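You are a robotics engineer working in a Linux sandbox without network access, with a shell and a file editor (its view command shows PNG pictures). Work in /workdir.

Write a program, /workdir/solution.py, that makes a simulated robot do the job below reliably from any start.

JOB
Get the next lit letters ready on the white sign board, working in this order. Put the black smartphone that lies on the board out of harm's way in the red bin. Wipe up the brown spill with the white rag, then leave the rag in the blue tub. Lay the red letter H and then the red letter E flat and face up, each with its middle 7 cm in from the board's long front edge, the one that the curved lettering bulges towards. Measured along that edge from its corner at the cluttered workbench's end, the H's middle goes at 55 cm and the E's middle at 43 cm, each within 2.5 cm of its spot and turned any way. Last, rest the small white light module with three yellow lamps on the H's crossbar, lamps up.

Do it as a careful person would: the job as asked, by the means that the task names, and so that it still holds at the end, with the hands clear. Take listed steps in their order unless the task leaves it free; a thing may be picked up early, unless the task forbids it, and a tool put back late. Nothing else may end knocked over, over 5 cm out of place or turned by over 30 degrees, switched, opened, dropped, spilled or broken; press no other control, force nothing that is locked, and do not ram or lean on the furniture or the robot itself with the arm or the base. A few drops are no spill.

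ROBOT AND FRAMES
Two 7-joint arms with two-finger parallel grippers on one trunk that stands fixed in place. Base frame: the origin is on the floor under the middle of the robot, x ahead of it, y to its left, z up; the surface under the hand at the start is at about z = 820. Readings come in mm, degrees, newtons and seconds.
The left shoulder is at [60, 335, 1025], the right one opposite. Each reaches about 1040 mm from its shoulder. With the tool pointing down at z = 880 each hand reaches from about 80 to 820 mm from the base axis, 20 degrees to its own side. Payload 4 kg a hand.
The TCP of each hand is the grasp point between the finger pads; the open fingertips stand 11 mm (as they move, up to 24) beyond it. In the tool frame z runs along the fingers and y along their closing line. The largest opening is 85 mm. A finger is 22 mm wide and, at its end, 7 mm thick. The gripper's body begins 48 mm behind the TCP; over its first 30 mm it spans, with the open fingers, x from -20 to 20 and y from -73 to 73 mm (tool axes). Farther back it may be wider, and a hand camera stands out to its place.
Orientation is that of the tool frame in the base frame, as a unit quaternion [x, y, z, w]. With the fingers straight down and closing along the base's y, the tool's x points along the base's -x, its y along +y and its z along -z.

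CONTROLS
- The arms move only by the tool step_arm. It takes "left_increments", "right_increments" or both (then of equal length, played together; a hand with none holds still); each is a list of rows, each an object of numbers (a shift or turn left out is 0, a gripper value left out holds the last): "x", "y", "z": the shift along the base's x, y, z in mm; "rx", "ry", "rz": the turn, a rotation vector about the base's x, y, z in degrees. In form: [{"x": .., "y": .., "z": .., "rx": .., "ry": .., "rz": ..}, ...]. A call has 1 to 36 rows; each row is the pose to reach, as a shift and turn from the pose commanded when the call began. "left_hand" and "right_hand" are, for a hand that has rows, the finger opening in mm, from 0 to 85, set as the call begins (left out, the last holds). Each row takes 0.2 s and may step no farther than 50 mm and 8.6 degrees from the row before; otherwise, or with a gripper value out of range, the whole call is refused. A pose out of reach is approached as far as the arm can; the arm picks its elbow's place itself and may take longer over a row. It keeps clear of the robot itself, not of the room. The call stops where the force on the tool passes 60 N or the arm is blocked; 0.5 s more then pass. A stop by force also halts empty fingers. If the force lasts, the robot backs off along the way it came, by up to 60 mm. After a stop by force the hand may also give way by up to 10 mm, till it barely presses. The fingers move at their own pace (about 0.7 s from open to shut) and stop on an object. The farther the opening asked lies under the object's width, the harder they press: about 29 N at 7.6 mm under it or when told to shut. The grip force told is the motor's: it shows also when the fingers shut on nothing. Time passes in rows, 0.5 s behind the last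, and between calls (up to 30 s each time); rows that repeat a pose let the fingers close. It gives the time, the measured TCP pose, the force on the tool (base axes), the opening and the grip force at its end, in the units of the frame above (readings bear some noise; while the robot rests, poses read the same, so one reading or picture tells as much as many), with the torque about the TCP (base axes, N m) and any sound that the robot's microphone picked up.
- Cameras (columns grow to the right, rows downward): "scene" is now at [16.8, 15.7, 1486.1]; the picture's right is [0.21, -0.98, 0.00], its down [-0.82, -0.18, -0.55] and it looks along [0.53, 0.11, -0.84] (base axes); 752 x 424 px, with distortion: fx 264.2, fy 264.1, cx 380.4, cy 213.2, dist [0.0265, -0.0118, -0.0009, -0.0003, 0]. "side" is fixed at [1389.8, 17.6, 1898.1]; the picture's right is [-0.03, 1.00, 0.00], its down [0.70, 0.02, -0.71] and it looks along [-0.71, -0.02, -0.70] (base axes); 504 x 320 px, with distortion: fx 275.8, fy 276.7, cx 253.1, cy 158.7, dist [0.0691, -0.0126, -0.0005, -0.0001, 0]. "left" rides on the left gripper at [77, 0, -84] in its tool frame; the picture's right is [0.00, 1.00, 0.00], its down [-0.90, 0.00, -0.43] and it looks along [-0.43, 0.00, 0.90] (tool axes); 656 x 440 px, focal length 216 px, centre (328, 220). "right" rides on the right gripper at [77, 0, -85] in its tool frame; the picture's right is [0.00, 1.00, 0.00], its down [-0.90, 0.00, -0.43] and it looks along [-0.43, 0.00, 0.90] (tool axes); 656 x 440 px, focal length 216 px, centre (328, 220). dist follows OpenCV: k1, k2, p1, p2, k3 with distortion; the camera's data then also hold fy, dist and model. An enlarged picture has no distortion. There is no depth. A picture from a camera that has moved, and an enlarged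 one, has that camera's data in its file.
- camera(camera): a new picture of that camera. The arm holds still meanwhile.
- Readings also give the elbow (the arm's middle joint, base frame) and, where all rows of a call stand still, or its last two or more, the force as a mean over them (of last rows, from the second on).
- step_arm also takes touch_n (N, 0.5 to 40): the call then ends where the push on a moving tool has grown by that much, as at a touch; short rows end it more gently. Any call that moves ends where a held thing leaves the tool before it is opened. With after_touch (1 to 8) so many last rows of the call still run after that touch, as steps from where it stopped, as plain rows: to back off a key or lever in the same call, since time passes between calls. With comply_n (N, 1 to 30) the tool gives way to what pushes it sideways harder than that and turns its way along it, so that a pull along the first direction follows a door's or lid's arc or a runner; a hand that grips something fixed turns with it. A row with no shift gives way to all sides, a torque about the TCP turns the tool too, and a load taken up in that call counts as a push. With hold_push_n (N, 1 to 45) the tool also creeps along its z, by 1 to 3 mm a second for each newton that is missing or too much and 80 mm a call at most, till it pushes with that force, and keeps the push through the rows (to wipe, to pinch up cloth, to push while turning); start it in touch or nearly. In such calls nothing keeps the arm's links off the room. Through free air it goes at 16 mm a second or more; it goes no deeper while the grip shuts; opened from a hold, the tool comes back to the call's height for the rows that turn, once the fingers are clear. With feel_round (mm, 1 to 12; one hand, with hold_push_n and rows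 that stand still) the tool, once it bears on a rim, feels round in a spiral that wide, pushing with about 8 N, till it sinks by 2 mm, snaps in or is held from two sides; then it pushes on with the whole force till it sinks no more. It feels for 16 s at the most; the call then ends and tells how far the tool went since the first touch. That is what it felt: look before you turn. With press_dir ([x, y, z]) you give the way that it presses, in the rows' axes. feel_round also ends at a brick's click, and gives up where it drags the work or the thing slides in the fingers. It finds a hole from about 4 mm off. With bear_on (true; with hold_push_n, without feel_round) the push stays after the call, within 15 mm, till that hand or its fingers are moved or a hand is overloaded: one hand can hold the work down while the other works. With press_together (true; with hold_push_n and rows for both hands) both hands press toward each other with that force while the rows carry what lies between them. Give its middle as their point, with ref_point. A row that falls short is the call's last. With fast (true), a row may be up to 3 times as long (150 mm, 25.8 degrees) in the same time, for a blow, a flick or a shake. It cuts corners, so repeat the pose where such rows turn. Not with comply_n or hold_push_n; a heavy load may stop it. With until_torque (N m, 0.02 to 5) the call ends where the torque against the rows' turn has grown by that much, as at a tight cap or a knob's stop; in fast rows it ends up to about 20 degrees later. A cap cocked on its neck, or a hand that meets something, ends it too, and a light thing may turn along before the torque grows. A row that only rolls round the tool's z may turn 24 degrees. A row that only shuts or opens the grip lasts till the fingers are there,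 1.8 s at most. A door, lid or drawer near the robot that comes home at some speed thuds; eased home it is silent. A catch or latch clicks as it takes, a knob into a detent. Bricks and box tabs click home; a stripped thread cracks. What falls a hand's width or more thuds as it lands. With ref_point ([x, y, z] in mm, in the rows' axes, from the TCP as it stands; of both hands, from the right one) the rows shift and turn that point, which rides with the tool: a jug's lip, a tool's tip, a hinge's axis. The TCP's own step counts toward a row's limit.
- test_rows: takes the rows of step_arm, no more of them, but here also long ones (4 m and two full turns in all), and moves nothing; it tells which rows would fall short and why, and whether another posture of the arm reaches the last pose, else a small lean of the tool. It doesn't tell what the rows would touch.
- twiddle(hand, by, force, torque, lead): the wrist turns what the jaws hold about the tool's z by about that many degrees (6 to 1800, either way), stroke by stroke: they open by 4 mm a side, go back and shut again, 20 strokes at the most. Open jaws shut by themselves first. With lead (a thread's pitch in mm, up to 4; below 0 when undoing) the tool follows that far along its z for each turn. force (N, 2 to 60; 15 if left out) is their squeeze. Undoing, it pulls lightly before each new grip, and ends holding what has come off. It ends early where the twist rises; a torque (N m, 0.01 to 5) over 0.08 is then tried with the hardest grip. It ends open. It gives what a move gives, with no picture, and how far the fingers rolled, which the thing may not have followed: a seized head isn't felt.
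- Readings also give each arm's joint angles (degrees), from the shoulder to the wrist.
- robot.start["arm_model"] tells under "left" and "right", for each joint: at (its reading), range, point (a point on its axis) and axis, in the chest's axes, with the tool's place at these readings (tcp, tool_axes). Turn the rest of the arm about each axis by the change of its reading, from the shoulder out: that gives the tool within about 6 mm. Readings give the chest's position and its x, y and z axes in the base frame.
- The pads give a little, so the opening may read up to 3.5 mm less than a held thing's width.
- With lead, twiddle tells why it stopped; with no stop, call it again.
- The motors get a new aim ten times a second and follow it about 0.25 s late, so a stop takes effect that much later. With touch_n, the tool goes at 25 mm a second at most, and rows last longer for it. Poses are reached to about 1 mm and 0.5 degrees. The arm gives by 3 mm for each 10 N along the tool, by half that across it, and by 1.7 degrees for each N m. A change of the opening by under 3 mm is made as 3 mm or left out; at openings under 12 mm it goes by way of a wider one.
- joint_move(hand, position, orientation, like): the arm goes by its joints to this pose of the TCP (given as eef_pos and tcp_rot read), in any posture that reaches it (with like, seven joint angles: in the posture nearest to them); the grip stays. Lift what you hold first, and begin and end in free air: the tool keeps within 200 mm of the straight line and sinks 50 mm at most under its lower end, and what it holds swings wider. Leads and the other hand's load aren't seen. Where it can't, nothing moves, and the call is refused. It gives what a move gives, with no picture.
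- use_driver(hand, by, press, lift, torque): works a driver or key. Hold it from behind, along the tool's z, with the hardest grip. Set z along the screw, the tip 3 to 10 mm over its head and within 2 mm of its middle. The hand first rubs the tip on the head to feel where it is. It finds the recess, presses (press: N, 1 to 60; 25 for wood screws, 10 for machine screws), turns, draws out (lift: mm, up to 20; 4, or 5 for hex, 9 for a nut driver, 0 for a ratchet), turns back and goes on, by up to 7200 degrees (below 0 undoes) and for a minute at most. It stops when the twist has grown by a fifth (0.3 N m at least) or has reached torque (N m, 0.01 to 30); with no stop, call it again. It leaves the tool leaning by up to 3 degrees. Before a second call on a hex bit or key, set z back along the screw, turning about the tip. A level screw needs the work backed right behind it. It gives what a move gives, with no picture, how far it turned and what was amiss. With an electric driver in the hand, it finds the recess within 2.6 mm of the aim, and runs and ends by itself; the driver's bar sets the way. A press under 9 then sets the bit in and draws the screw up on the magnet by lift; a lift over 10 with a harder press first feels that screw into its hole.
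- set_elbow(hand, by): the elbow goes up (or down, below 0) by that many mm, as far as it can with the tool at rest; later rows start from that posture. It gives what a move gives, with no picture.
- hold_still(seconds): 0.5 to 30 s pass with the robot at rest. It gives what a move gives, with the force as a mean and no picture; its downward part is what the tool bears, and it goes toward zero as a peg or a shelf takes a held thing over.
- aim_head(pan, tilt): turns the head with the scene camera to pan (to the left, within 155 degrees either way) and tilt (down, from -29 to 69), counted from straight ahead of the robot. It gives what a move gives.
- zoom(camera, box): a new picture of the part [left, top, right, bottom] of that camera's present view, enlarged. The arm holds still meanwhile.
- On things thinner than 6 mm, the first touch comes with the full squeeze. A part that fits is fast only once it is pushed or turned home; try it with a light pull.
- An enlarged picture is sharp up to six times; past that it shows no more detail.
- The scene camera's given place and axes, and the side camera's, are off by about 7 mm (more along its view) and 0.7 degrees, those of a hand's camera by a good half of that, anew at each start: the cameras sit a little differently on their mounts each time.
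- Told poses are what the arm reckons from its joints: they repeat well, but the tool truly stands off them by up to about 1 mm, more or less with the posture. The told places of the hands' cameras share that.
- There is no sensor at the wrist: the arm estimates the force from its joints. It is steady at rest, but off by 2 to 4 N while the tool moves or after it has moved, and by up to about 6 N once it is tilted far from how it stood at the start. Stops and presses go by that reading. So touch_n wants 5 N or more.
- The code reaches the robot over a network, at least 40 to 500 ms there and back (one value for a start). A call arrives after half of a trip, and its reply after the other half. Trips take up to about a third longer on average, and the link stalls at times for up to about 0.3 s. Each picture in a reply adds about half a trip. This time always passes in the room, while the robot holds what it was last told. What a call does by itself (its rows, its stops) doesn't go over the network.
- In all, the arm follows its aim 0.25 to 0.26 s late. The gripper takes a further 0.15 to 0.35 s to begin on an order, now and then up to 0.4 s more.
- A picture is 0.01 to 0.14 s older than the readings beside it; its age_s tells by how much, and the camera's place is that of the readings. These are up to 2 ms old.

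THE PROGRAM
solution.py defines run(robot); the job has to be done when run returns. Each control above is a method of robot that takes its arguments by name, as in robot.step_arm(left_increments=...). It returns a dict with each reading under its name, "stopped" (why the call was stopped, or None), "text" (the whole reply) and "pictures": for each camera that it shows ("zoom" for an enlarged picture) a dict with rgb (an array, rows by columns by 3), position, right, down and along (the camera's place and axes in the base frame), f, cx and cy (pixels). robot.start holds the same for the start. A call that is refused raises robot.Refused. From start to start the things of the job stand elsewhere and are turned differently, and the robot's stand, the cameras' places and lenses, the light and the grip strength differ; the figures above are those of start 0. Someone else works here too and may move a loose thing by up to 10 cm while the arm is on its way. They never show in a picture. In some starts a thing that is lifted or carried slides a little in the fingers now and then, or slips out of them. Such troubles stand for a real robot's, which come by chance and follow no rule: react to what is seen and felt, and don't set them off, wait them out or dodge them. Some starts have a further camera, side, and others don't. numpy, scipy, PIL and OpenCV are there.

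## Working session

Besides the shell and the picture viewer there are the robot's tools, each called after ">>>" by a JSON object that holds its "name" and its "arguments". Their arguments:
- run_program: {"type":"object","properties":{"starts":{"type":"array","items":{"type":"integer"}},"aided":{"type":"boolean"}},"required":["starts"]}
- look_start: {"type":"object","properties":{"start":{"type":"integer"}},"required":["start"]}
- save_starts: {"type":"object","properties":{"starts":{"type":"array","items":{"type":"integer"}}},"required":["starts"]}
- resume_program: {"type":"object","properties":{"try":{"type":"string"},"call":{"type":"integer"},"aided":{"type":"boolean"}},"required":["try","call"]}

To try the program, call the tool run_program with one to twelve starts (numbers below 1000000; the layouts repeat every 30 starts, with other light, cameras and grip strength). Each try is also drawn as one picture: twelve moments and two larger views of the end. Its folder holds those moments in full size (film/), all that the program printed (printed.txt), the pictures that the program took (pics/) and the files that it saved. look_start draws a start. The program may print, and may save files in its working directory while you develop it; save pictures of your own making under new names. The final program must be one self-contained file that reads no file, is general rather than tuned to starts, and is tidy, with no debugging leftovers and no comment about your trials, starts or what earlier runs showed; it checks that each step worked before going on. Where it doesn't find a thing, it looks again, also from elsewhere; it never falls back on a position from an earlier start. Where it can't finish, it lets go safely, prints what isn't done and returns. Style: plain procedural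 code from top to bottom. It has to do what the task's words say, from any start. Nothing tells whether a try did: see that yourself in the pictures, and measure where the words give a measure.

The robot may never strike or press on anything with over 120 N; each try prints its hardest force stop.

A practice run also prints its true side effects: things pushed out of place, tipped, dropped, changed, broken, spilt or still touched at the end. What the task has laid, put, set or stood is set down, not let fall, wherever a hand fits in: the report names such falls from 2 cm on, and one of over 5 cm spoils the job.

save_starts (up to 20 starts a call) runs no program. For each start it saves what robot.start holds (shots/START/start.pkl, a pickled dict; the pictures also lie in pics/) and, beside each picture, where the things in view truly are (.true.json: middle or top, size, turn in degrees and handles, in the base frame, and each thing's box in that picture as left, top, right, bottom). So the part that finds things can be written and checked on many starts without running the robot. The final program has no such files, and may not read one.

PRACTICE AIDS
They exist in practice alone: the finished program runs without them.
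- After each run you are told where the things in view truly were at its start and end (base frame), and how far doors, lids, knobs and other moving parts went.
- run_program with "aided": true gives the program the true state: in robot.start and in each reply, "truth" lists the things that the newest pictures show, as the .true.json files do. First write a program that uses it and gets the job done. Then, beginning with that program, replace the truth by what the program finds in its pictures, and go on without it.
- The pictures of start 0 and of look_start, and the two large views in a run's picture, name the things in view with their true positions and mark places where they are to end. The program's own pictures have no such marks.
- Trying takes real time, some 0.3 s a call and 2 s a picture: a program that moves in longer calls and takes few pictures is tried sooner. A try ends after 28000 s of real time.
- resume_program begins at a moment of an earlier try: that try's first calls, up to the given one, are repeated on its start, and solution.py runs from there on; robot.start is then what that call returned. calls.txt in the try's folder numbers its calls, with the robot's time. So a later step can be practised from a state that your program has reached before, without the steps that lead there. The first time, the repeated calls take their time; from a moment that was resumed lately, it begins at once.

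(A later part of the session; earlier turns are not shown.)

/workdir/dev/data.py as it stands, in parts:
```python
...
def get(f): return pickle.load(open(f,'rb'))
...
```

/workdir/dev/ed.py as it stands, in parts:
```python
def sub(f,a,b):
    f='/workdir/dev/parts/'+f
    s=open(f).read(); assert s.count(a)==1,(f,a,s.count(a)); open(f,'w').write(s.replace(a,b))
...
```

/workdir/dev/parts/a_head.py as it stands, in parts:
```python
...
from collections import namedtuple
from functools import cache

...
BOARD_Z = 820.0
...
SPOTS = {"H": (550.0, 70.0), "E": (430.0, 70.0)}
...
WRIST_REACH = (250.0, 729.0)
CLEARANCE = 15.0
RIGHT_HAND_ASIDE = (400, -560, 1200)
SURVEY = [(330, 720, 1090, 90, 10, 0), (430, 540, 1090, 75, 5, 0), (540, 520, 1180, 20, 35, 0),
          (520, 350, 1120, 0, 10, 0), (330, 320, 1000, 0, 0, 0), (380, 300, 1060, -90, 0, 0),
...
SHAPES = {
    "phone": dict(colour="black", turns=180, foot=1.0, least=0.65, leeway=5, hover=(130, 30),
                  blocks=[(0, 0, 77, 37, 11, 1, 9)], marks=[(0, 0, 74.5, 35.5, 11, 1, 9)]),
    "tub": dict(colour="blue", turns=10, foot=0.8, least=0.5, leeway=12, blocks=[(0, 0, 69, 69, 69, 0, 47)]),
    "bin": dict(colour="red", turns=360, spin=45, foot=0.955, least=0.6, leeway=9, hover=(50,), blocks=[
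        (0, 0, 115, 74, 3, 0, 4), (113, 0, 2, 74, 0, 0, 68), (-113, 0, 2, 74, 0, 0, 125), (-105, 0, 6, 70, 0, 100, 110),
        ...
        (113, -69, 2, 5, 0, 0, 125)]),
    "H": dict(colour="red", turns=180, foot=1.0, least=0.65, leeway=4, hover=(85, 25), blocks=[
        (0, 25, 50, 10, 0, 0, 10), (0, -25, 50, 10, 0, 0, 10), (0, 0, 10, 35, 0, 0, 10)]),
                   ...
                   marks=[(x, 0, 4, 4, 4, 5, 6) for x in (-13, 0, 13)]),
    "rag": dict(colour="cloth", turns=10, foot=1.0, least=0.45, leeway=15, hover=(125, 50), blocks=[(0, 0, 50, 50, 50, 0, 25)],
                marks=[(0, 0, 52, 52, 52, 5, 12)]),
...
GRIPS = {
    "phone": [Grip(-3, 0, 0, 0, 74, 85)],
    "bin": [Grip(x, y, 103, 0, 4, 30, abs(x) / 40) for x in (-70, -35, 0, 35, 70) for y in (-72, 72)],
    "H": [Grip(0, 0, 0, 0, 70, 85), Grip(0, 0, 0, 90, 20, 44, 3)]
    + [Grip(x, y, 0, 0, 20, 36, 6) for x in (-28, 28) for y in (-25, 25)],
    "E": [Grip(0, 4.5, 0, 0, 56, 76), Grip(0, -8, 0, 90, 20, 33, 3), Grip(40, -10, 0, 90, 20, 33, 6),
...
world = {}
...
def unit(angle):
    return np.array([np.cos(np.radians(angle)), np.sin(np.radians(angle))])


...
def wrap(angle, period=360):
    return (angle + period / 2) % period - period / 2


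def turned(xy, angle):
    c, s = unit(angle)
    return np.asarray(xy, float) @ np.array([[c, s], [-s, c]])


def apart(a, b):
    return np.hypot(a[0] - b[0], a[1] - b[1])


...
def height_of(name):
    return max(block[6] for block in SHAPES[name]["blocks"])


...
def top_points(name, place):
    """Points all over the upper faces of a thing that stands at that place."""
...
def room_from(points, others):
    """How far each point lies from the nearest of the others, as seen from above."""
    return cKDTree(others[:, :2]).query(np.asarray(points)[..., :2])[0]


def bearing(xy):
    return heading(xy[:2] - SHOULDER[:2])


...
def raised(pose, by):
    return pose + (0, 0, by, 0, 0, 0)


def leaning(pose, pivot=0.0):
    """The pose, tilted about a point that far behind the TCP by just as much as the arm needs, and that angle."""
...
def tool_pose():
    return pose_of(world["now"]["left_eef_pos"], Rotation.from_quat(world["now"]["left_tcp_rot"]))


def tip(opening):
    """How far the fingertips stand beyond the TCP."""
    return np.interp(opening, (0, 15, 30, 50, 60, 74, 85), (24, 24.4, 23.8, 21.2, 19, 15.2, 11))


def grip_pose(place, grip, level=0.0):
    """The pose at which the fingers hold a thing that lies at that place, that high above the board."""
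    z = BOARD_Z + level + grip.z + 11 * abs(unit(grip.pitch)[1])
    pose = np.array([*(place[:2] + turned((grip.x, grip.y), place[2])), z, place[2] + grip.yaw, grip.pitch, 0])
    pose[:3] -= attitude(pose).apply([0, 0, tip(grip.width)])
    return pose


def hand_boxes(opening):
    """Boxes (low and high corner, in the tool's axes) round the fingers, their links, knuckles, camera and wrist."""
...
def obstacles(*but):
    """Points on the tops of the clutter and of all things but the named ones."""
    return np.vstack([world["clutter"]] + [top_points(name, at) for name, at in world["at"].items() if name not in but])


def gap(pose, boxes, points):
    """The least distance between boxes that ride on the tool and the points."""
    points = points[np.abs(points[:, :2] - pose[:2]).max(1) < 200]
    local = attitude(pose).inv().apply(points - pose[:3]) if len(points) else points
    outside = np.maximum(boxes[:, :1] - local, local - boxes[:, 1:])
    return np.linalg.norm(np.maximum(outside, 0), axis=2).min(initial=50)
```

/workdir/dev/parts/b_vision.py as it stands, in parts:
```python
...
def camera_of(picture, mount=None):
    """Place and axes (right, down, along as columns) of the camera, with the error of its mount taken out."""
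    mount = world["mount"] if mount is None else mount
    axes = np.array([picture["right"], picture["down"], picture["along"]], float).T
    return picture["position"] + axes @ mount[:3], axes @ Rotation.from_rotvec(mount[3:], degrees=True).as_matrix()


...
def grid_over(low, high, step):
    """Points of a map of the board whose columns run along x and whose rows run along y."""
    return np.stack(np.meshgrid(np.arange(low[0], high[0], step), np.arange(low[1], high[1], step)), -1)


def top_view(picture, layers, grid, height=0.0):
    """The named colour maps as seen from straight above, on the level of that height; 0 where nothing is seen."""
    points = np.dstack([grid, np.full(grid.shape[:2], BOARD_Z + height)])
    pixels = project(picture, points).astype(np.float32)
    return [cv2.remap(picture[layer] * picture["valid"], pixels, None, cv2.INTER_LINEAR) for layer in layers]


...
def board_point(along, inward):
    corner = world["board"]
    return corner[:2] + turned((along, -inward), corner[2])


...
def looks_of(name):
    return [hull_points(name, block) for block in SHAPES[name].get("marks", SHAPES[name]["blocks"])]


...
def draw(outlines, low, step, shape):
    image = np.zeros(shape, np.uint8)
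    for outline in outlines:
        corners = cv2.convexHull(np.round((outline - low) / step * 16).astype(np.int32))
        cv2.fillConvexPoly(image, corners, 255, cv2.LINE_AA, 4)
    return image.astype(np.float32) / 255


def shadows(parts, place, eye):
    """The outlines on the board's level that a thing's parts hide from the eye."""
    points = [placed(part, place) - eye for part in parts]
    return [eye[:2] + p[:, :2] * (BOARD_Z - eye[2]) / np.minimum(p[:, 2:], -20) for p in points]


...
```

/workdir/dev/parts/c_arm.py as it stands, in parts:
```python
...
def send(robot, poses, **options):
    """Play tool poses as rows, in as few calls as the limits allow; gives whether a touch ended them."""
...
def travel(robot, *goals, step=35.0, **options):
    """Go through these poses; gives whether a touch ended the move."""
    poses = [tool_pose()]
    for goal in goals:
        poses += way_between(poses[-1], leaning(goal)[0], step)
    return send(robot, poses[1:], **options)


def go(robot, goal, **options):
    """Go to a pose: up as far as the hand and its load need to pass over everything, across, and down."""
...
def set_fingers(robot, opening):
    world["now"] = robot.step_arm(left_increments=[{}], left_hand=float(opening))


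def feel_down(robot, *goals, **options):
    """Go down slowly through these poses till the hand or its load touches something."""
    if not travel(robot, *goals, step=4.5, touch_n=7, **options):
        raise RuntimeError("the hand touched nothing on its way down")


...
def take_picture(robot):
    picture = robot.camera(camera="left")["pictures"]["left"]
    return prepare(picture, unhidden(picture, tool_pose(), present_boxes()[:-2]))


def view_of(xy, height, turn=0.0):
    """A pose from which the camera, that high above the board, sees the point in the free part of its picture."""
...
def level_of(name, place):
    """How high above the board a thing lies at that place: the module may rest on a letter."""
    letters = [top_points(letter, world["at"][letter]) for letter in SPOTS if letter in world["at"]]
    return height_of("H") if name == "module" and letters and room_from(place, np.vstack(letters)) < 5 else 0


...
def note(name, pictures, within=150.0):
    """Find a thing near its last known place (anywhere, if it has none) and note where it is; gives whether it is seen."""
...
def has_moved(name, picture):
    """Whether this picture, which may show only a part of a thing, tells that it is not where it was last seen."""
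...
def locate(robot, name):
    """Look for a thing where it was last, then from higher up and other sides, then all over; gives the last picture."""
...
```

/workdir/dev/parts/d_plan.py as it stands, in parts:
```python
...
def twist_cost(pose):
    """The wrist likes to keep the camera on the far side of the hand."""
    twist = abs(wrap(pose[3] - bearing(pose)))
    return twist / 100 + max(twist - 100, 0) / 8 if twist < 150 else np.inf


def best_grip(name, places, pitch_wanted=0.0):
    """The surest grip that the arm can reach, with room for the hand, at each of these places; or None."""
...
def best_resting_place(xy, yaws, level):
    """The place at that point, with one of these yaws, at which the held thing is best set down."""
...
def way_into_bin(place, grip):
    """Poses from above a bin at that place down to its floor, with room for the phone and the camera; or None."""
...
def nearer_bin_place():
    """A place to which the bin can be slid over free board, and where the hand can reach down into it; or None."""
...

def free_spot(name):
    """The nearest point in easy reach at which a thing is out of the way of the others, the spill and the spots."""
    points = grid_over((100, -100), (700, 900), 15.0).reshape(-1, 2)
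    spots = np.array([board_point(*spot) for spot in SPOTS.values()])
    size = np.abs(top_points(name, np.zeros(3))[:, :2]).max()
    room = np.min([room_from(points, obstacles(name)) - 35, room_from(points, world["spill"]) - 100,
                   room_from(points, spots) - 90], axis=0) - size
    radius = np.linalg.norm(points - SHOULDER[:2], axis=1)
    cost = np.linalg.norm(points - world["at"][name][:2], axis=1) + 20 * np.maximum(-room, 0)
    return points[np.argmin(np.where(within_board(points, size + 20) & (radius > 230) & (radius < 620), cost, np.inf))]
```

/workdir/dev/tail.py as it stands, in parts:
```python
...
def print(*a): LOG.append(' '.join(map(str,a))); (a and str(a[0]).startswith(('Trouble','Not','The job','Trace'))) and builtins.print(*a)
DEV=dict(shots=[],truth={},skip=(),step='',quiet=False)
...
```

```bash
cd /workdir/dev; cat parts/e_job.py; cat parts/tail.py 2>/dev/null || cat tail.py; cat ed.py
```

```text
# ---------------------------------------------------------------- picking up and setting down

def come_over(robot, name, pitch_wanted):
    """Come down over a thing, looking at it on the way, till it stays where it was last seen; gives the grip."""
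    high, low = SHAPES[name]["hover"]
    for _ in range(10):
        place = world["at"][name]
        grip = best_grip(name, [place], pitch_wanted)
        if grip is None:
            raise RuntimeError(f"there is no way to take hold of the {name}")
        go(robot, raised(grip_pose(place, grip), high), left_hand=85.0)
        if not note(name, [take_picture(robot)]):
            locate(robot, name)
        elif apart(world["at"][name], place) < 2 * SHAPES[name]["leeway"]:
            grip = best_grip(name, [world["at"][name]], pitch_wanted) or grip
            go(robot, raised(grip_pose(world["at"][name], grip), low + level_of(name, place)))
            if not has_moved(name, take_picture(robot)):
                return grip
    raise RuntimeError(f"the {name} does not come to rest")


def pick_up(robot, name, pitch_wanted=0.0):
    grip = come_over(robot, name, pitch_wanted)
    level = level_of(name, world["at"][name])
    pose = grip_pose(world["at"][name], grip, level)
    world["missed"].append((name, grip.x, grip.y, grip.width))
    growth = (tip(grip.width) - tip(grip.opening)) * unit(grip.pitch)[0]
    travel(robot, raised(pose, SHAPES[name]["hover"][1] - 1), left_hand=float(grip.opening))
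    if level:
        travel(robot, raised(pose, 0.5), step=4.5, touch_n=7)
    else:
        feel_down(robot, raised(pose, -growth - 6))
        felt = tool_pose()[2] + growth - pose[2]
        print(name, tuple(grip), "level", round(felt, 1))  #DEV
        if name != "rag" and felt > 4:
            raise RuntimeError(f"a finger came down on the {name} or on something beside it")
        if name != "rag":
            travel(robot, raised(pose, felt + 0.4))
    has_moved(name, take_picture(robot))  #DEV
    if name == "rag":
        send(robot, [tool_pose()] * 10, left_hand=0.0, hold_push_n=5)
    else:
        set_fingers(robot, 0)
    print("  opening", world["now"]["left_opening"])  #DEV
    if abs(world["now"]["left_opening"] - grip.width + 1) > 4.5 and name != "rag":
        raise RuntimeError(f"the fingers missed the {name}")
    world["held"] = (name, grip)
    world["missed"].pop()


def release(robot, opening):
    world["held"] = None
    set_fingers(robot, opening)


def set_down(robot, place, level=0.0):
    """Carry the held thing to that place, lower it till it rests there and let it go."""
    name, grip = world["held"]
    pose = leaning(grip_pose(place, grip, level), -tip(grip.width))[0]
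    go(robot, raised(pose, CLEARANCE + 8))
    feel_down(robot, raised(pose, -8 - level))
    print(name, "set down", round(tool_pose()[2] - pose[2], 1), np.round(pose))  #DEV
    release(robot, min(grip.opening, grip.width + 14))
    world["at"][name] = place
    travel(robot, raised(tool_pose(), 40), step=8)


def let_go(robot):
    """Free the hand after a step has gone wrong: what it holds goes back to where it was taken from."""
    if world["held"] and world["held"][0] != "bin":
        travel(robot, raised(tool_pose(), 30), step=10)
        set_down(robot, world["at"][world["held"][0]])
    release(robot, min(world["now"]["left_opening"] + 12, 85))
    travel(robot, raised(tool_pose(), max(BOARD_Z + 170 - tool_pose()[2], 0)), step=15)


def move_aside(robot, name):
    pick_up(robot, name)
    set_down(robot, best_resting_place(free_spot(name), range(0, 360, 15), 0))
    locate(robot, name)


# ---------------------------------------------------------------- the steps

def slide_bin(robot, goal):
    """Pinch a side wall of the bin and slide it over the board to that place."""
    grip = best_grip("bin", [world["at"]["bin"], goal])
    if grip is None:
        raise RuntimeError("there is no way to take hold of the bin")
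    pose = grip_pose(world["at"]["bin"], grip)
    print("bin", grip, np.round(pose), np.round(goal))  #DEV
    go(robot, raised(pose, 50), left_hand=float(grip.opening))
    if travel(robot, pose, step=4.5, touch_n=7):
        raise RuntimeError("a finger came down on the rim of the bin")
    set_fingers(robot, 0)
    travel(robot, grip_pose(goal, grip), step=6)
    set_fingers(robot, grip.opening)
    world["at"]["bin"] = goal
    travel(robot, raised(tool_pose(), 50), step=10)
    locate(robot, "bin")


def phone_in_bin(robot):
    """Look into the bin: whether a good part of its floor is covered."""
    picture, place = locate(robot, "bin"), world["at"]["bin"]
    floor = turned(grid_over((-100, -60), (100, 60), 3.0), place[2]) + place[:2]
    red, valid = top_view(picture, ("red", "valid"), floor, 12)
    print("  floor covered", round((valid - red).mean(), 2))  #DEV
    return (valid - red).mean() > 0.1


def stow_phone(robot):
    if phone_in_bin(robot):
        return True
    if way_into_bin(world["at"]["bin"], GRIPS["phone"][0]) is None:
        world.setdefault("bin home", world["at"]["bin"])
        goal = nearer_bin_place()
        if goal is None:
            raise RuntimeError("the bin is out of reach")
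        slide_bin(robot, goal)
    pick_up(robot, "phone")
    way = way_into_bin(world["at"]["bin"], world["held"][1])
    if way is None:
        raise RuntimeError("the bin is out of reach")
    go(robot, way[0])
    if has_moved("bin", take_picture(robot)):
        raise RuntimeError("the bin is not where it was")
    travel(robot, *way[1:3], step=20)
    feel_down(robot, *way[3:], raised(way[-1], -10))
    print("in bin", np.round(tool_pose() - way[-1], 1), np.round(way[-1]))  #DEV
    way_out = [pose for pose in way[::-1] if pose[2] > tool_pose()[2] + 10] + [raised(way[0], 12)]
    if tool_pose()[2] > way[-1][2] + 28:
        travel(robot, *way_out, step=8)
        raise RuntimeError("the phone caught on the bin")
    release(robot, 79)
    world["at"]["phone"] = way[-1][[0, 1, 3]]
    travel(robot, *way_out, step=8)
    return phone_in_bin(robot)


def return_bin(robot):
    home = world.get("bin home")
    if home is not None:
        locate(robot, "bin")
        slide_bin(robot, home)
    return home is None or apart(world["at"]["bin"], home) < 25 and abs(wrap(world["at"]["bin"][2] - home[2])) < 15


def clear_way(robot):
    """Move the small things aside that lie within the rag's sweep or on a letter's spot."""
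    for name in ("module", "H", "E"):
        points = top_points(name, world["at"][name])
        spots = np.array([board_point(*spot) for letter, spot in SPOTS.items() if letter != name])
        if room_from(points, world["spill"]).min() < 65 or room_from(points, spots).min() < 75:
            move_aside(robot, name)
    return True


def wipe(robot, points, crosswise):
    """One pass of the held rag over these points, lane by lane."""
    axes = [np.linspace(low - 18, high + 18, int((high - low + 36) / 18) + 2) for low, high in zip(points.min(0), points.max(0))]
    lanes = np.stack(np.meshgrid(*axes), -1)
    lanes = lanes.swapaxes(0, 1).copy() if crosswise else lanes
    lanes[1::2] = lanes[1::2, ::-1]
    stops, others, boxes = lanes.reshape(-1, 2), obstacles("rag"), hand_boxes(7)[2:]
    middle = stops.mean(0)
    yaw = min(bearing(middle) + np.arange(-120, 121, 20), key=lambda yaw: twist_cost([*middle, 0, yaw]) + max(
        25 - min(gap(np.array([*xy, BOARD_Z + 27, yaw, 0, 0]), boxes, others) for xy in stops[::2]), 0))
    poses = [pose for pose in (np.array([*xy, BOARD_Z + 29, yaw, 0, 0]) for xy in stops) if gap(pose, boxes, others) > 4]
    go(robot, raised(poses[0], 60))
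    feel_down(robot, raised(poses[0], -10))
    travel(robot, *[raised(pose, tool_pose()[2] - pose[2]) for pose in poses], step=25, hold_push_n=5)
    travel(robot, raised(tool_pose(), 75), step=15)


def stains(robot):
    """Look at the board round the spill: a map of its brownish tint, with 0 where nothing is seen, and its grid."""
    middle = world["spill"].mean(0)
    go(robot, view_of(middle, 330))
    grid = grid_over(middle - 110, middle + 110, 2.0)
    picture = take_picture(robot)
    tint, brown = top_view(picture, ("tint", "brown"), grid)
    return np.maximum(tint, 0.12 * brown), grid


def wipe_spill(robot):
    if not world["held"]:
        pick_up(robot, "rag")
    before, grid = stains(robot)
    before[room_from(grid, world["spill"]) < 12] = 0
    before = cv2.dilate(np.maximum(before, 0), np.ones((3, 3)))
    points = world["spill"]
    for count in range(7):
        wipe(robot, points, count % 2)
        left = cv2.blur(stains(robot)[0], (3, 3)) - before
        points = grid[cv2.morphologyEx((left > 0.02).astype(np.uint8), cv2.MORPH_OPEN, np.ones((2, 2))) > 0]
        print("  left", [4 * int((left > t).sum()) for t in (0.01, 0.02, 0.03, 0.06)], len(points) * 4, world["now"]["clock"])  #DEV
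        if len(points) < 10:
            return True
    return False


def stow_rag(robot):
    if not world["held"]:
        pick_up(robot, "rag")
    locate(robot, "tub")
    tub = world["at"]["tub"]
    pose = np.array([tub[0], tub[1], BOARD_Z + 48, bearing(tub), 0, 0])
    go(robot, raised(pose, 85))
    travel(robot, pose, step=4.5, touch_n=7)
    release(robot, 50)
    world["at"]["rag"] = tub
    travel(robot, raised(pose, 70), step=10)
    go(robot, view_of(tub, 230), left_hand=85.0)
    take_picture(robot)
    return True


def lay_letter(robot, name):
    spot = board_point(*SPOTS[name])
    if apart(world["at"][name], spot) > 12:
        pick_up(robot, name, leaning(np.array([*spot, BOARD_Z + 18, bearing(spot), 0, 0]))[0][4])
        set_down(robot, best_resting_place(spot, range(0, 360, 10), 0))
    locate(robot, name)
    return apart(world["at"][name], spot) <= 12


def rest_module(robot):
    pick_up(robot, "module")
    letter = world["at"]["H"]
    set_down(robot, best_resting_place(letter, letter[2] + np.array([90, 270]), 10), 10)
    note("H", [locate(robot, "module")])
    return True


STEPS = [("get the arms ready", get_ready), ("find the things", look_round), ("put the phone in the bin", stow_phone), ("slide the bin back", return_bin),
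         ("clear the way", clear_way), ("wipe up the spill", wipe_spill), ("leave the rag in the tub", stow_rag),
         ("lay the H", lambda robot: lay_letter(robot, "H")), ("lay the E", lambda robot: lay_letter(robot, "E")),
         ("rest the module on the H", rest_module)]


def attempt(robot, step):
    """Try a step till it is seen to be done, a few times at the most."""
    for _ in range(5):
        try:
            if step(robot):
                return True
        except (RuntimeError, robot.Refused) as trouble:
            print(f"Trouble: {trouble}.")
            let_go(robot)
    return False


def run(robot):
    world.clear()
    world.update(now=robot.start, mount=np.zeros(6), at={}, held=None, missed=[], surveys=0, clutter=np.zeros((0, 3)))
    for index, (_, step) in enumerate(STEPS):
        if not attempt(robot, step):
            print("Not done:", "; ".join(words for words, _ in STEPS[index:]))
            return
    print("The job is done.")
# ---- development tail
import pickle, time, traceback
TN={'phone':('black smartphone',90,180),'tub':('blue plastic tub',0,1),'bin':('parts bin',-90,360),'H':('red letter h',90,180),'E':('red letter e',90,360),'module':('light module',0,180),'rag':('white rag',0,1)}
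import builtins
LOG=[]
def print(*a): LOG.append(' '.join(map(str,a))); (a and str(a[0]).startswith(('Trouble','Not','The job','Trace'))) and builtins.print(*a)
DEV=dict(shots=[],truth={},skip=(),step='',quiet=False)
_run,_note,_attempt=run,note,attempt
def take_picture(robot):
    r=robot.camera(camera="left"); picture=r["pictures"]["left"]
    for t in r.get("truth") or []: DEV['truth'][t['name']]=t
    DEV['shots'].append(dict(picture,pose=tool_pose(),opening=world["now"]["left_opening"],boxes=present_boxes(),truth=r.get("truth"),tag=DEV['step'],held=world['held'] and world['held'][0],mount=world['mount'].copy(),at=dict(world['at'])))
    return prepare(picture, unhidden(picture, tool_pose(), present_boxes()[:-2]))
def note(name,pictures,*a,**k):
    old=world['at'].get(name); ok=_note(name,pictures,*a,**k); e=''
    if ok and TN[name][0] in DEV['truth']:
        t=DEV['truth'][TN[name][0]]; pl=world['at'][name]; d=pl[:2]-t['centre'][:2]
        e='err %.1f %.1f %.1f'%(d[0],d[1],wrap(pl[2]-t.get('yaw',0)-TN[name][1],TN[name][2]))
    print('  #%d'%(len(DEV['shots'])-1),name,np.round(world['at'][name]).astype(int) if ok else 'UNSEEN','moved %.0f'%apart(old,world['at'][name]) if ok and old is not None else '',[m for m in world['merits'] if not isinstance(m,list)],e)
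    return ok
def attempt(robot,step):
    words=[w for w,s in STEPS if s is step]; words=words[0] if words else getattr(step,'__name__','?')
    if any(k in words for k in DEV['skip']): return True
    DEV['step']=words; print('==',words,'t=%.0f'%world['now']['clock'])
    return _attempt(robot,step)
def run(robot):
    DEV['shots'].clear(); DEV['truth'].clear(); DEV['step']='survey'
    try: _run(robot)
    except Exception: print(traceback.format_exc())
    finish()
def finish():
    pickle.dump(dict(shots=DEV['shots'],world={k:v for k,v in world.items() if k in('at','mount','board','spill','clutter')}),open('dev.pkl','wb'))
    print('end t=%.0f'%world['now']['clock']); open('log.txt','w').write('\n'.join(LOG)+'\n'); LOG.clear()
def sub(f,a,b):
    f='/workdir/dev/parts/'+f
    s=open(f).read(); assert s.count(a)==1,(f,a,s.count(a)); open(f,'w').write(s.replace(a,b))
def between(f,a,b,new):
    f='/workdir/dev/parts/'+f
    s=open(f).read(); i=s.index(a); j=s.index(b,i) if b else len(s); open(f,'w').write(s[:i]+new+s[j:])
A,V,C,P,E='a_head.py','b_vision.py','c_arm.py','d_plan.py','e_job.py'
```

```bash
cd /workdir; ls; ls runs; ls runs/019*; ls runs/018*334; cat runs/018*334/log.txt | head -100; cat dev/mkresume.py; cat dev/res.py; cat dev/show.py
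```

```text
dev
pics
runs
shots
solution.py
start0
003_start0
004_start14
005_start14
006_start14
007_start14
007_start44
008_start104
008_start134
008_start14
008_start164
008_start194
008_start74
009_start0
010_start0
011_start225
011_start232
012_start240
012_start242
012_start244
012_start247
012_start250
012_start252
012_start255
012_start256
012_start257
012_start260
012_start262
012_start269
013_start300
014_start304
014_start322
015_start322
016_start322
017_start322
018_start334
018_start352
019_start334
calls.txt
dev.pkl
film
film.png
log.txt
pics
printed.txt
solution.py
calls.txt
dev.pkl
film
film.png
pics
printed.txt
solution.py
import sys,pickle,glob,numpy as np
# mkresume.py run shot body : a dev program that restores the world as it was at that picture
D=pickle.load(open(glob.glob('/workdir/runs/'+sys.argv[1]+'/dev.pkl')[0],'rb')); w=D['world']; at=D['shots'][int(sys.argv[2])]['at']
r=lambda a:'np.array(%s)'%np.round(a,2).tolist()
print("def run(robot):\n    world.update(now=robot.start,mount=%s,board=%s,spill=%s,clutter=%s,held=None,missed=[],surveys=1,at={%s})"%(r(w['mount']),r(w['board']),r(w['spill']),r(w['clutter'][::7]),','.join('%r:%s'%(k,r(v)) for k,v in at.items())))
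print("    try:\n"+'\n'.join('        '+l for l in sys.argv[3].split('\n'))+"\n    except Exception: print(traceback.format_exc())\n    finish()")
from show import *
ims=[]
for a in sys.argv[1:]:
    run,idx=a.split(':'); D=load(run); mid=D['world']['spill'].mean(0); g=grid_over(mid-110,mid+110,1.2)
    I=[int(i) for i in idx.split(',')] if idx else [i for i,p in enumerate(D['shots']) if p['held']=='rag' and 'tub' not in p['tag']]
    a,b=[],[]
    for i in (I+[None]*8)[:8]:
        if i is None: a.append(np.zeros((*g.shape[:2],3))); b.append(a[-1]); continue
        q=pic(D,i); a.append(np.dstack([top_view(dict(q,c=q['rgb'][...,k].astype(np.float32)),('c',),g)[0] for k in range(3)]))
        t,br=top_view(q,('tint','brown'),g); b.append(cv2.applyColorMap(np.clip(np.maximum(t,.12*br)*4000+40,0,255).astype(np.uint8),cv2.COLORMAP_INFERNO)[...,::-1])
    ims+=a+b
sheet(ims,8,'m1.png')
from tv import *
def load(run):
    return pickle.load(open(glob.glob('/workdir/runs/'+run+'/dev.pkl')[0],'rb'))
def pic(D,i):
    p=D['shots'][i]; world['mount']=D['world']['mount']; return prep(p)
if __name__=='__main__':
    ims=[];L=[]
    for a in sys.argv[1:]:
        run,idx=a.split(':'); D=load(run)
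        for i in idx.split(','):
            q=pic(D,int(i)); im=q['rgb'].copy(); e=cv2.morphologyEx(q['valid'],cv2.MORPH_GRADIENT,np.ones((2,2)))>0; im[e]=(0,255,0); ims.append(im[:340]); L.append(run[-3:]+' #'+i)
    sheet(ims,2 if len(ims)<=4 else 3,'m1.png',w=None if len(ims)<=4 else 480,labels=L)cat: 'runs/018*334/log.txt': No such file or directory
```

View /workdir/start0/pics/000_side.png

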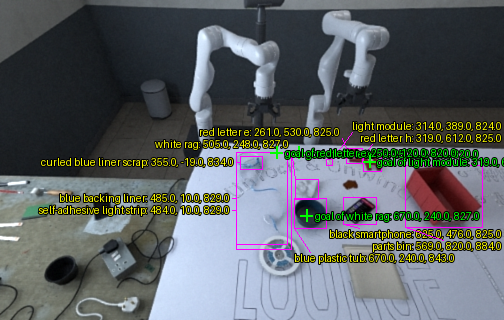

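```bash
cd /workdir/dev; cp -r parts parts_v1; cat > parts/e_job.py <<'EOF'


# ---------------------------------------------------------------- picking up and setting down

def come_over(robot, name, pitch_wanted):
    """Come down over a thing, looking at it on the way, till it stays where it was last seen; gives the grip."""
    high, low = SHAPES[name]["hover"]
    for _ in range(8):
        place = world["at"][name]
        grip = best_grip(name, [place], pitch_wanted)
        if grip is None:
            locate(robot, name)
            continue
        go(robot, raised(grip_pose(place, grip), high), left_hand=85.0)
        if not note(name, [take_picture(robot)]):
            locate(robot, name)
        elif apart(world["at"][name], place) < 2 * SHAPES[name]["leeway"]:
            grip = best_grip(name, [world["at"][name]], pitch_wanted) or grip
            go(robot, raised(grip_pose(world["at"][name], grip), low + level_of(name, place)))
            if not has_moved(name, take_picture(robot)):
                return grip
    raise RuntimeError(f"the hand finds no way to the {name}")


def pick_up(robot, name, pitch_wanted=0.0):
    """Feel for the board on both sides of a thing and close the fingers on it; the rag is pinched up."""
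    grip = come_over(robot, name, pitch_wanted)
    level = level_of(name, world["at"][name])
    pose = grip_pose(world["at"][name], grip, level)
    growth = (tip(grip.width) - tip(grip.opening)) * unit(grip.pitch)[0]
    world["missed"].append((name, grip.x, grip.y, grip.width))
    travel(robot, raised(pose, SHAPES[name]["hover"][1] - 1), left_hand=float(grip.opening))
    if level:
        travel(robot, raised(pose, 0.5), step=4.5, touch_n=7)
    else:
        feel_down(robot, raised(pose, -growth - 6))
    felt = tool_pose()[2] + growth - pose[2]
    print(name, tuple(grip), "level", round(felt, 1))  #DEV
    if name == "rag":
        send(robot, [tool_pose()] * 10, left_hand=0.0, hold_push_n=5)
    else:
        if not level and felt > 4:
            raise RuntimeError(f"a finger came down on the {name} or on something beside it")
        if not level:
            travel(robot, raised(pose, felt + 0.4))
        if has_moved(name, take_picture(robot)):
            raise RuntimeError(f"the {name} has been moved")
        set_fingers(robot, 0)
    print("  opening", world["now"]["left_opening"])  #DEV
    excess = world["now"]["left_opening"] - grip.width
    if excess < -5.5 or excess > (25 if name == "rag" else 3.5):
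        raise RuntimeError(f"the fingers missed the {name}")
    world["held"] = (name, grip)
    world["missed"].pop()


def release(robot, opening):
    world["held"] = None
    set_fingers(robot, opening)


def set_down(robot, place, level=0.0):
    """Carry the held thing to that place, lower it till it rests there and let it go."""
    name, grip = world["held"]
    pose = leaning(grip_pose(place, grip, level), -tip(grip.width))[0]
    go(robot, raised(pose, 60 if name == "rag" else CLEARANCE + 8))
    feel_down(robot, raised(pose, -8 - level))
    print(name, "set down", round(tool_pose()[2] - pose[2], 1), np.round(pose))  #DEV
    release(robot, grip.opening if name == "rag" else min(grip.opening, grip.width + 14))
    world["at"][name] = place
    travel(robot, raised(tool_pose(), 40), step=8)


def let_go(robot):
    """Free the hand and lift it clear: what it holds goes back to where it was taken from."""
    for _ in range(3):
        try:
            if world["held"]:
                travel(robot, raised(tool_pose(), 30), step=10)
                set_down(robot, world["at"][world["held"][0]])
            set_fingers(robot, min(world["now"]["left_opening"] + 20, 85))
            travel(robot, raised(tool_pose(), max(BOARD_Z + 170 - tool_pose()[2], 0)), step=15)
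            return
        except (RuntimeError, robot.Refused) as trouble:
            print(f"Trouble while letting go: {trouble}.")


def make_room(robot, points, names):
    """Move those of the named things aside that lie close to these points of the board."""
    for name in names:
        if distance_to(name, points) < ELBOW_ROOM + 100:
            locate(robot, name)
        if distance_to(name, points) < ELBOW_ROOM:
            pick_up(robot, name)
            set_down(robot, best_resting_place(free_spot(name), range(0, 360, 15), 0))
            locate(robot, name)


# ---------------------------------------------------------------- the phone

def slide_bin(robot, goal):
    """Pinch a side wall of the bin and slide it over the board to that place."""
    grip = best_grip("bin", [world["at"]["bin"], goal])
    if grip is None:
        raise RuntimeError("the hand finds no way to the bin")
    pose = grip_pose(world["at"]["bin"], grip)
    print("bin", grip, np.round(pose), np.round(goal))  #DEV
    go(robot, raised(pose, 50), left_hand=float(grip.opening))
    if travel(robot, pose, step=4.5, touch_n=7):
        raise RuntimeError("a finger came down on the rim of the bin")
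    set_fingers(robot, 0)
    print("  opening", world["now"]["left_opening"])  #DEV
    travel(robot, grip_pose(goal, grip), step=6)
    set_fingers(robot, grip.opening)
    world["at"]["bin"] = goal
    travel(robot, raised(tool_pose(), 50), step=10)
    locate(robot, "bin")


def phone_in_bin(robot):
    """Look into the bin: whether a good part of its floor is covered."""
    picture = locate(robot, "bin")
    place = world["at"]["bin"]
    floor = turned(grid_over((-100, -60), (100, 60), 3.0), place[2]) + place[:2]
    red, valid = top_view(picture, ("red", "valid"), floor, 12)
    print("  floor covered", round((valid - red).mean(), 2))  #DEV
    return (valid - red).mean() > 0.1


def stow_phone(robot):
    """Lay the phone on the floor of the bin, which is first drawn nearer if the hand cannot reach into it."""
    if phone_in_bin(robot):
        return True
    if way_into_bin(world["at"]["bin"], GRIPS["phone"][0]) is None:
        world.setdefault("bin home", world["at"]["bin"])
        goal = nearer_bin_place()
        if goal is None:
            raise RuntimeError("the bin is out of reach")
        slide_bin(robot, goal)
    pick_up(robot, "phone")
    way = way_into_bin(world["at"]["bin"], world["held"][1])
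    if way is None:
        raise RuntimeError("the bin is out of reach")
    go(robot, way[0])
    if has_moved("bin", take_picture(robot)):
        raise RuntimeError("the bin has been moved")
    travel(robot, *way[1:3], step=20)
    feel_down(robot, *way[3:], raised(way[-1], -10))
    print("in bin", np.round(tool_pose() - way[-1], 1), np.round(way[-1]))  #DEV
    way_out = [pose for pose in way[::-1] if pose[2] > tool_pose()[2] + 10] + [raised(way[0], 12)]
    if tool_pose()[2] > way[-1][2] + 28:
        travel(robot, *way_out, step=8)
        raise RuntimeError("the phone caught on the bin")
    release(robot, 79)
    world["at"]["phone"] = way[-1][[0, 1, 3]]
    travel(robot, *way_out, step=8)
    return phone_in_bin(robot)


def return_bin(robot):
    """Slide the bin back, with the phone in it, if it was drawn nearer."""
    home = world.get("bin home")
    if home is None:
        return True
    locate(robot, "bin")
    slide_bin(robot, home)
    world["at"]["phone"] = place = world["at"]["bin"]
    return apart(place, home) < 25 and abs(wrap(place[2] - home[2])) < 15


# ---------------------------------------------------------------- the spill

def wipe(robot, points, crosswise):
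    """One pass of the held rag over these points of the board."""
    poses = wiping_poses(points, crosswise)
    go(robot, raised(poses[0], 60))
    feel_down(robot, raised(poses[0], -12))
    travel(robot, *[raised(pose, tool_pose()[2] - pose[2]) for pose in poses], step=25, hold_push_n=5)
    travel(robot, raised(tool_pose(), 75), step=15)


def stains(robot, grid):
    """Look at the board round the spill: a map of its brownish tint, with 0 where things hide it."""
    go(robot, view_of(world["spill"].mean(0), 330))
    picture = take_picture(robot)
    tint, brown = top_view(picture, ("tint", "brown"), grid)
    outlines = [outline for name, place in world["at"].items() if name != "rag"
                for outline in shadows(looks_of(name), place, camera_of(picture)[0])]
    hidden = cv2.dilate(draw(outlines, grid[0, 0], apart(grid[0, 0], grid[0, 1]), tint.shape), np.ones((11, 11)))
    return np.maximum(tint, 0.12 * brown) * (1 - hidden)


def wipe_spill(robot):
    """Wipe over the spill, and then over what pictures still show of it, till the board is clean."""
    if not world["held"]:
        make_room(robot, world["spill"], ("module", "H", "E"))
        pick_up(robot, "rag")
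    grid = grid_over(world["spill"].mean(0) - 120, world["spill"].mean(0) + 120, 2.0)
    if "stain" not in world:
        clean = np.maximum(stains(robot, grid), 0) * (room_from(grid, world["spill"]) > 12)
        world.update({"clean board": cv2.dilate(clean.astype(np.float32), np.ones((3, 3))), "stain": world["spill"]})
    for count in range(4):
        before = len(world["stain"])
        wipe(robot, world["stain"], count % 2)
        tint = cv2.blur(stains(robot, grid), (3, 3)) - world["clean board"]
        limit = max(0.02, 5 * np.median(np.abs(tint - np.median(tint))))
        world["stain"] = grid[cv2.morphologyEx((tint > limit).astype(np.uint8), cv2.MORPH_OPEN, np.ones((2, 2))) > 0]
        print("  left", [4 * int((tint > t).sum()) for t in (0.01, 0.02, 0.03, 0.06)], round(float(limit), 3), len(world["stain"]) * 4, world["now"]["clock"])  #DEV
        if len(world["stain"]) < 10 or (0.8 * before < len(world["stain"]) < 100 and tint.max() < 0.06):
            return True
    return False


def rag_in_tub(robot):
    """Look into the tub: whether something white lies in it."""
    picture = locate(robot, "tub")
    middle = world["at"]["tub"][:2]
    floor = grid_over(middle - 48, middle + 48, 3.0)
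    light = top_view(picture, ("light",), floor, 15)[0][np.linalg.norm(floor - middle, axis=2) < 48]
    print("  tub covered", round((light > 0.4).mean(), 2))  #DEV
    return (light > 0.4).mean() > 0.15


def stow_rag(robot):
    """Lower the rag into the tub and let it go there."""
    if not world["held"]:
        if rag_in_tub(robot):
            return True
        pick_up(robot, "rag")
    locate(robot, "tub")
    pose = roomiest_pose([world["at"]["tub"][:2]], BOARD_Z + 48, obstacles("rag", "tub"))
    go(robot, raised(pose, 85))
    if has_moved("tub", take_picture(robot)):
        return False
    travel(robot, pose, step=4.5, touch_n=7)
    print("in tub", np.round(tool_pose() - pose, 1))  #DEV
    release(robot, 50)
    world["at"]["rag"] = world["at"]["tub"]
    travel(robot, raised(pose, 70), step=10)
    return rag_in_tub(robot)


# ---------------------------------------------------------------- the letters and the module

def off_spot(name):
    """How far a letter was from its spot when it was last seen."""
    return apart(world["at"][name], board_point(*SPOTS[name]))


def lay_letter(robot, name, tolerance=10.0):
    """Lay a letter on its spot, unless it is seen to be there."""
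    spot = board_point(*SPOTS[name])
    locate(robot, name)
    if off_spot(name) > tolerance:
        strays = [other for other in SPOTS if other != name and off_spot(other) > 20]
        make_room(robot, spot[None], strays + ["module"] * (not level_of("module", world["at"]["module"])))
        pick_up(robot, name, leaning(np.array([*spot, BOARD_Z + 18, bearing(spot), 0, 0]))[0][4])
        set_down(robot, best_resting_place(spot, range(0, 360, 10), 0))
        locate(robot, name)
    return off_spot(name) <= tolerance


def module_on_crossbar(robot):
    """Look at the module: whether it lies in the middle of the H, with its lamps showing."""
    picture = locate(robot, "module")
    return note("H", [picture]) and apart(world["at"]["module"], world["at"]["H"]) < 7


def rest_module(robot):
    """Set the module lengthwise on the H's crossbar, and see that both letters are still on their spots."""
    if not all(lay_letter(robot, name, 18) for name in SPOTS):
        return False
    if not module_on_crossbar(robot):
        pick_up(robot, "module")
        letter, level = world["at"]["H"], height_of("H")
        place = best_resting_place(letter, letter[2] + np.array([90, 270]), level)
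        go(robot, raised(grip_pose(place, world["held"][1], level), CLEARANCE + 8))
        if has_moved("H", take_picture(robot)):
            raise RuntimeError("the H has been moved")
        set_down(robot, place, level)
    locate(robot, "E")
    return module_on_crossbar(robot) and max(map(off_spot, SPOTS)) <= 18


# ---------------------------------------------------------------- the job

STEPS = [("get the arms ready", get_ready), ("find the things", look_round),
         ("put the phone in the bin", stow_phone), ("slide the bin back", return_bin),
         ("wipe up the spill", wipe_spill), ("leave the rag in the tub", stow_rag),
         ("lay the H", partial(lay_letter, name="H")), ("lay the E", partial(lay_letter, name="E")),
         ("rest the module on the H", rest_module)]


def attempt(robot, step):
    """Try a step till it is seen to be done, a few times at the most."""
    for _ in range(6):
        try:
            if step(robot):
                return True
        except (RuntimeError, robot.Refused) as trouble:
            print(f"Trouble: {trouble}.")
            let_go(robot)
    return False


def run(robot):
    world.clear()
    world.update(now=robot.start, mount=np.zeros(6), at={}, held=None, missed=[], surveys=0, clutter=np.zeros((0, 3)))
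    to_do = list(STEPS)
    while to_do and attempt(robot, to_do[0][1]):
        to_do.pop(0)
    let_go(robot)
    print("Not done: " + "; ".join(words for words, _ in to_do) + "." if to_do else "The job is done.")
EOF
python3 - <<'EOF'
from ed import *
sub(A,"from functools import cache","from functools import cache, partial")
sub(A,"CLEARANCE = 15.0\n","CLEARANCE = 15.0\nELBOW_ROOM = 65.0\n")
sub(A,'''def bearing(xy):''','''def distance_to(name, points):
    """How near a thing comes to any of these points."""
    return room_from(points, top_points(name, world["at"][name])).min()


def bearing(xy):''')
sub(A,'turns=180, foot=1.0, least=0.65, leeway=4, hover=(85, 25), blocks','turns=180, foot=1.0, least=0.62, leeway=4, hover=(85, 25), blocks')
sub(A,'least=0.45, leeway=15','least=0.27, leeway=15')
sub(P,'''def free_spot(name):''','''def roomiest_pose(stops, z, points):
    """An upright pose at the middle of these stops, turned so that the hand keeps clear of the points at all of them."""
    middle, boxes = np.mean(stops, axis=0), hand_boxes(50)[2:]
    options = []
    for yaw in bearing(middle) + np.arange(-120, 121, 15):
        room = min(gap(np.array([*xy, z, yaw, 0, 0]), boxes, points) for xy in stops)
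        options.append((twist_cost([*middle, z, yaw]) + max(25 - room, 0), yaw))
    return leaning(np.array([*middle, z, min(options)[1], 0, 0]), -tip(0))[0]


def wiping_poses(points, crosswise):
    """Poses that lead the rag over these points lane by lane, bent away from whatever stands near."""
    lines = [np.linspace(low - 18, high + 18, int((high - low + 36) / 18) + 2)
             for low, high in zip(points.min(0), points.max(0))]
    lanes = np.stack(np.meshgrid(*lines), -1)
    lanes = lanes.swapaxes(0, 1).copy() if crosswise else lanes
    lanes[1::2] = lanes[1::2, ::-1]
    stops, others = lanes.reshape(-1, 2), obstacles("rag")
    stops = stops[room_from(stops, points) < 26]
    middle = roomiest_pose(stops, BOARD_Z + 29, others)
    boxes = np.vstack([hand_boxes(7), [[(-28, -28, -100), (28, 28, 30)]]])
    poses = []
    for stop in stops:
        trials = [np.array([*xy, *middle[2:]]) for xy in np.linspace(stop, world["spill"].mean(0), 15)]
        poses.append(max(trials, key=lambda pose: min(gap(pose, boxes, others), 8)))
    return poses


def free_spot(name):''')
EOF
cat tp.py; cat tv.py | head -60; cat lay.py
```

```text
import sys,time,pickle,glob
from lay import *
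exec(''.join(open(f).read() for f in sorted(glob.glob('/workdir/dev/parts/[a-e]_*.py'))))
M=pickle.load(open('maps.pkl','rb')); M={n%30:v for n,v in M.items()}
for n in range(30):
    th=truth(n); c=np.array(th['sign board']['top'][:2])
    pouch=grid_over(c+(221,60),c+(411,260),4.).reshape(-1,2)
    world.update(at=places(th),held=None,missed=[],level={},board=np.array([*(c+(-410,-610)),90]),clutter=np.c_[pouch,np.full(len(pouch),835)],spill=M[n]['spill'] if n in M else np.array([c+(-120,170)]))
    t=time.time(); out=[]
    for k in ('phone','rag','H','E','module'):
        spot=board_point(*SPOTS.get(k,(550,70))); pw=leaning(np.array([*spot, BOARD_Z + 18, bearing(spot), 0, 0]))[0][4] if k in 'HE' else 0
        g=best_grip(k,[world['at'][k]],pw); s='%s:NONE'%k
        if g:
            s='%s:w%d/p%d'%(k[0],g.width,g.pitch)
            if k in('H','E','module'):
                world['held']=(k,g); pl=best_resting_place(spot,range(0,360,10) if k in 'HE' else world['at']['H'][2]+np.array([90,270]),10*(k=='module')); world['at'][k]=pl
                s+='/l%.0f'%leaning(grip_pose(pl,g,10*(k=='module')),-tip(g.width))[1]
        out.append(s)
    world['at']=places(th); b=world['at']['bin']; w=way_into_bin(b,GRIPS['phone'][0])
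    if w is None:
        p=nearer_bin_place()
        if p is None: out.append('BIN NONE')
        else:
            g=best_grip('bin',[b,p]); world['at']['bin']=p; w=way_into_bin(p,GRIPS['phone'][0])
            out.append('drag %d %s phone %s'%(apart(p,b),g and (g.x,g.y,g.pitch),best_grip('phone',[world['at']['phone']]) is not None))
    if w: out.append('r%d lean %s %s'%(apart(b,SHOULDER),np.round(w[0][4:]),np.round(w[-1][4:])))
    print(n,' '.join(out),'%.1fs'%(time.time()-t))
import sys,time
from data import *
from lay import TN
exec(open('/workdir/dev/parts/a_head.py').read()+open('/workdir/dev/parts/b_vision.py').read())
def err(name,pl,th):
    if pl is None: return 'NONE'
    t=th[TN[name][0]]; d=pl[:2]-t['centre'][:2]
    return '%5.1f %5.1f %5.1f'%(d[0],d[1],wrap(pl[2]-t.get('yaw',0)-TN[name][1],TN[name][2]))
def prep(p):
    world.setdefault('mount',np.zeros(6))
    boxes=p['boxes'] if 'boxes' in p else hand_boxes(p['opening'])
    return prepare(p,unhidden(p,p['pose'],boxes[:-2]))
if __name__=='__main__':
  S=sets(); names=sys.argv[1].split(',')
  for n in S:
    world['mount']=np.zeros(6)
    P=[prep(p) for p in get(S[n])]
    th={t['name']:t for p in P[:6] for t in p['truth']}
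    t=time.time(); ok=calibrate(P[:6]); t1=time.time()-t
    b=world['board']=find_board(P[:6])
    if 'board' in names: print(n,ok,np.round(world['mount'],2),'%.1fs'%t1,'board',np.round(b-[*th['sign board']['top'][:2],0],1))
    for name in names:
        if name=='board': continue
        t=time.time(); pl=find(name,P[:6]); t1=time.time()-t; m=world['merits']
        q=[p for p in P if p['tag']==TN[name][0]][0]; th2={**th,**{t['name']:t for t in q['truth']}}
        t=time.time(); pl2=find(name,[q],near=np.array(th[TN[name][0]]['centre'],float)); t2=time.time()-t
        print(n,name,err(name,pl,th),m[:2],'| hover',err(name,pl2,th2),world['merits'][:2])
import json,glob,numpy as np
TN={'phone':('black smartphone',90,180),'tub':('blue plastic tub',0,1),'bin':('parts bin',-90,360),'H':('red letter h',90,180),'E':('red letter e',90,360),'module':('light module',0,180),'rag':('white rag',0,1)}
def truth(n):
    th={}
    for f in sorted(glob.glob('/workdir/shots/%d/pics/*.true.json'%n)):
        d=json.load(open(f))
        for t in (d if isinstance(d,list) else d.get('things',d)): th[t['name']]=t
    return th
def places(th):
    return {k:np.array([*th[v[0]]['centre'][:2],th[v[0]].get('yaw',0)+v[1]],float) for k,v in TN.items() if v[0] in th}
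if __name__=='__main__':
    S=np.array([60,335.])
    for k in TN:
        r=[(round(float(np.linalg.norm(places(truth(n))[k][:2]-S))),n) for n in range(30) if k in places(truth(n))]
        print(k,len(r),sorted(r)[:3],sorted(r)[-3:])
```

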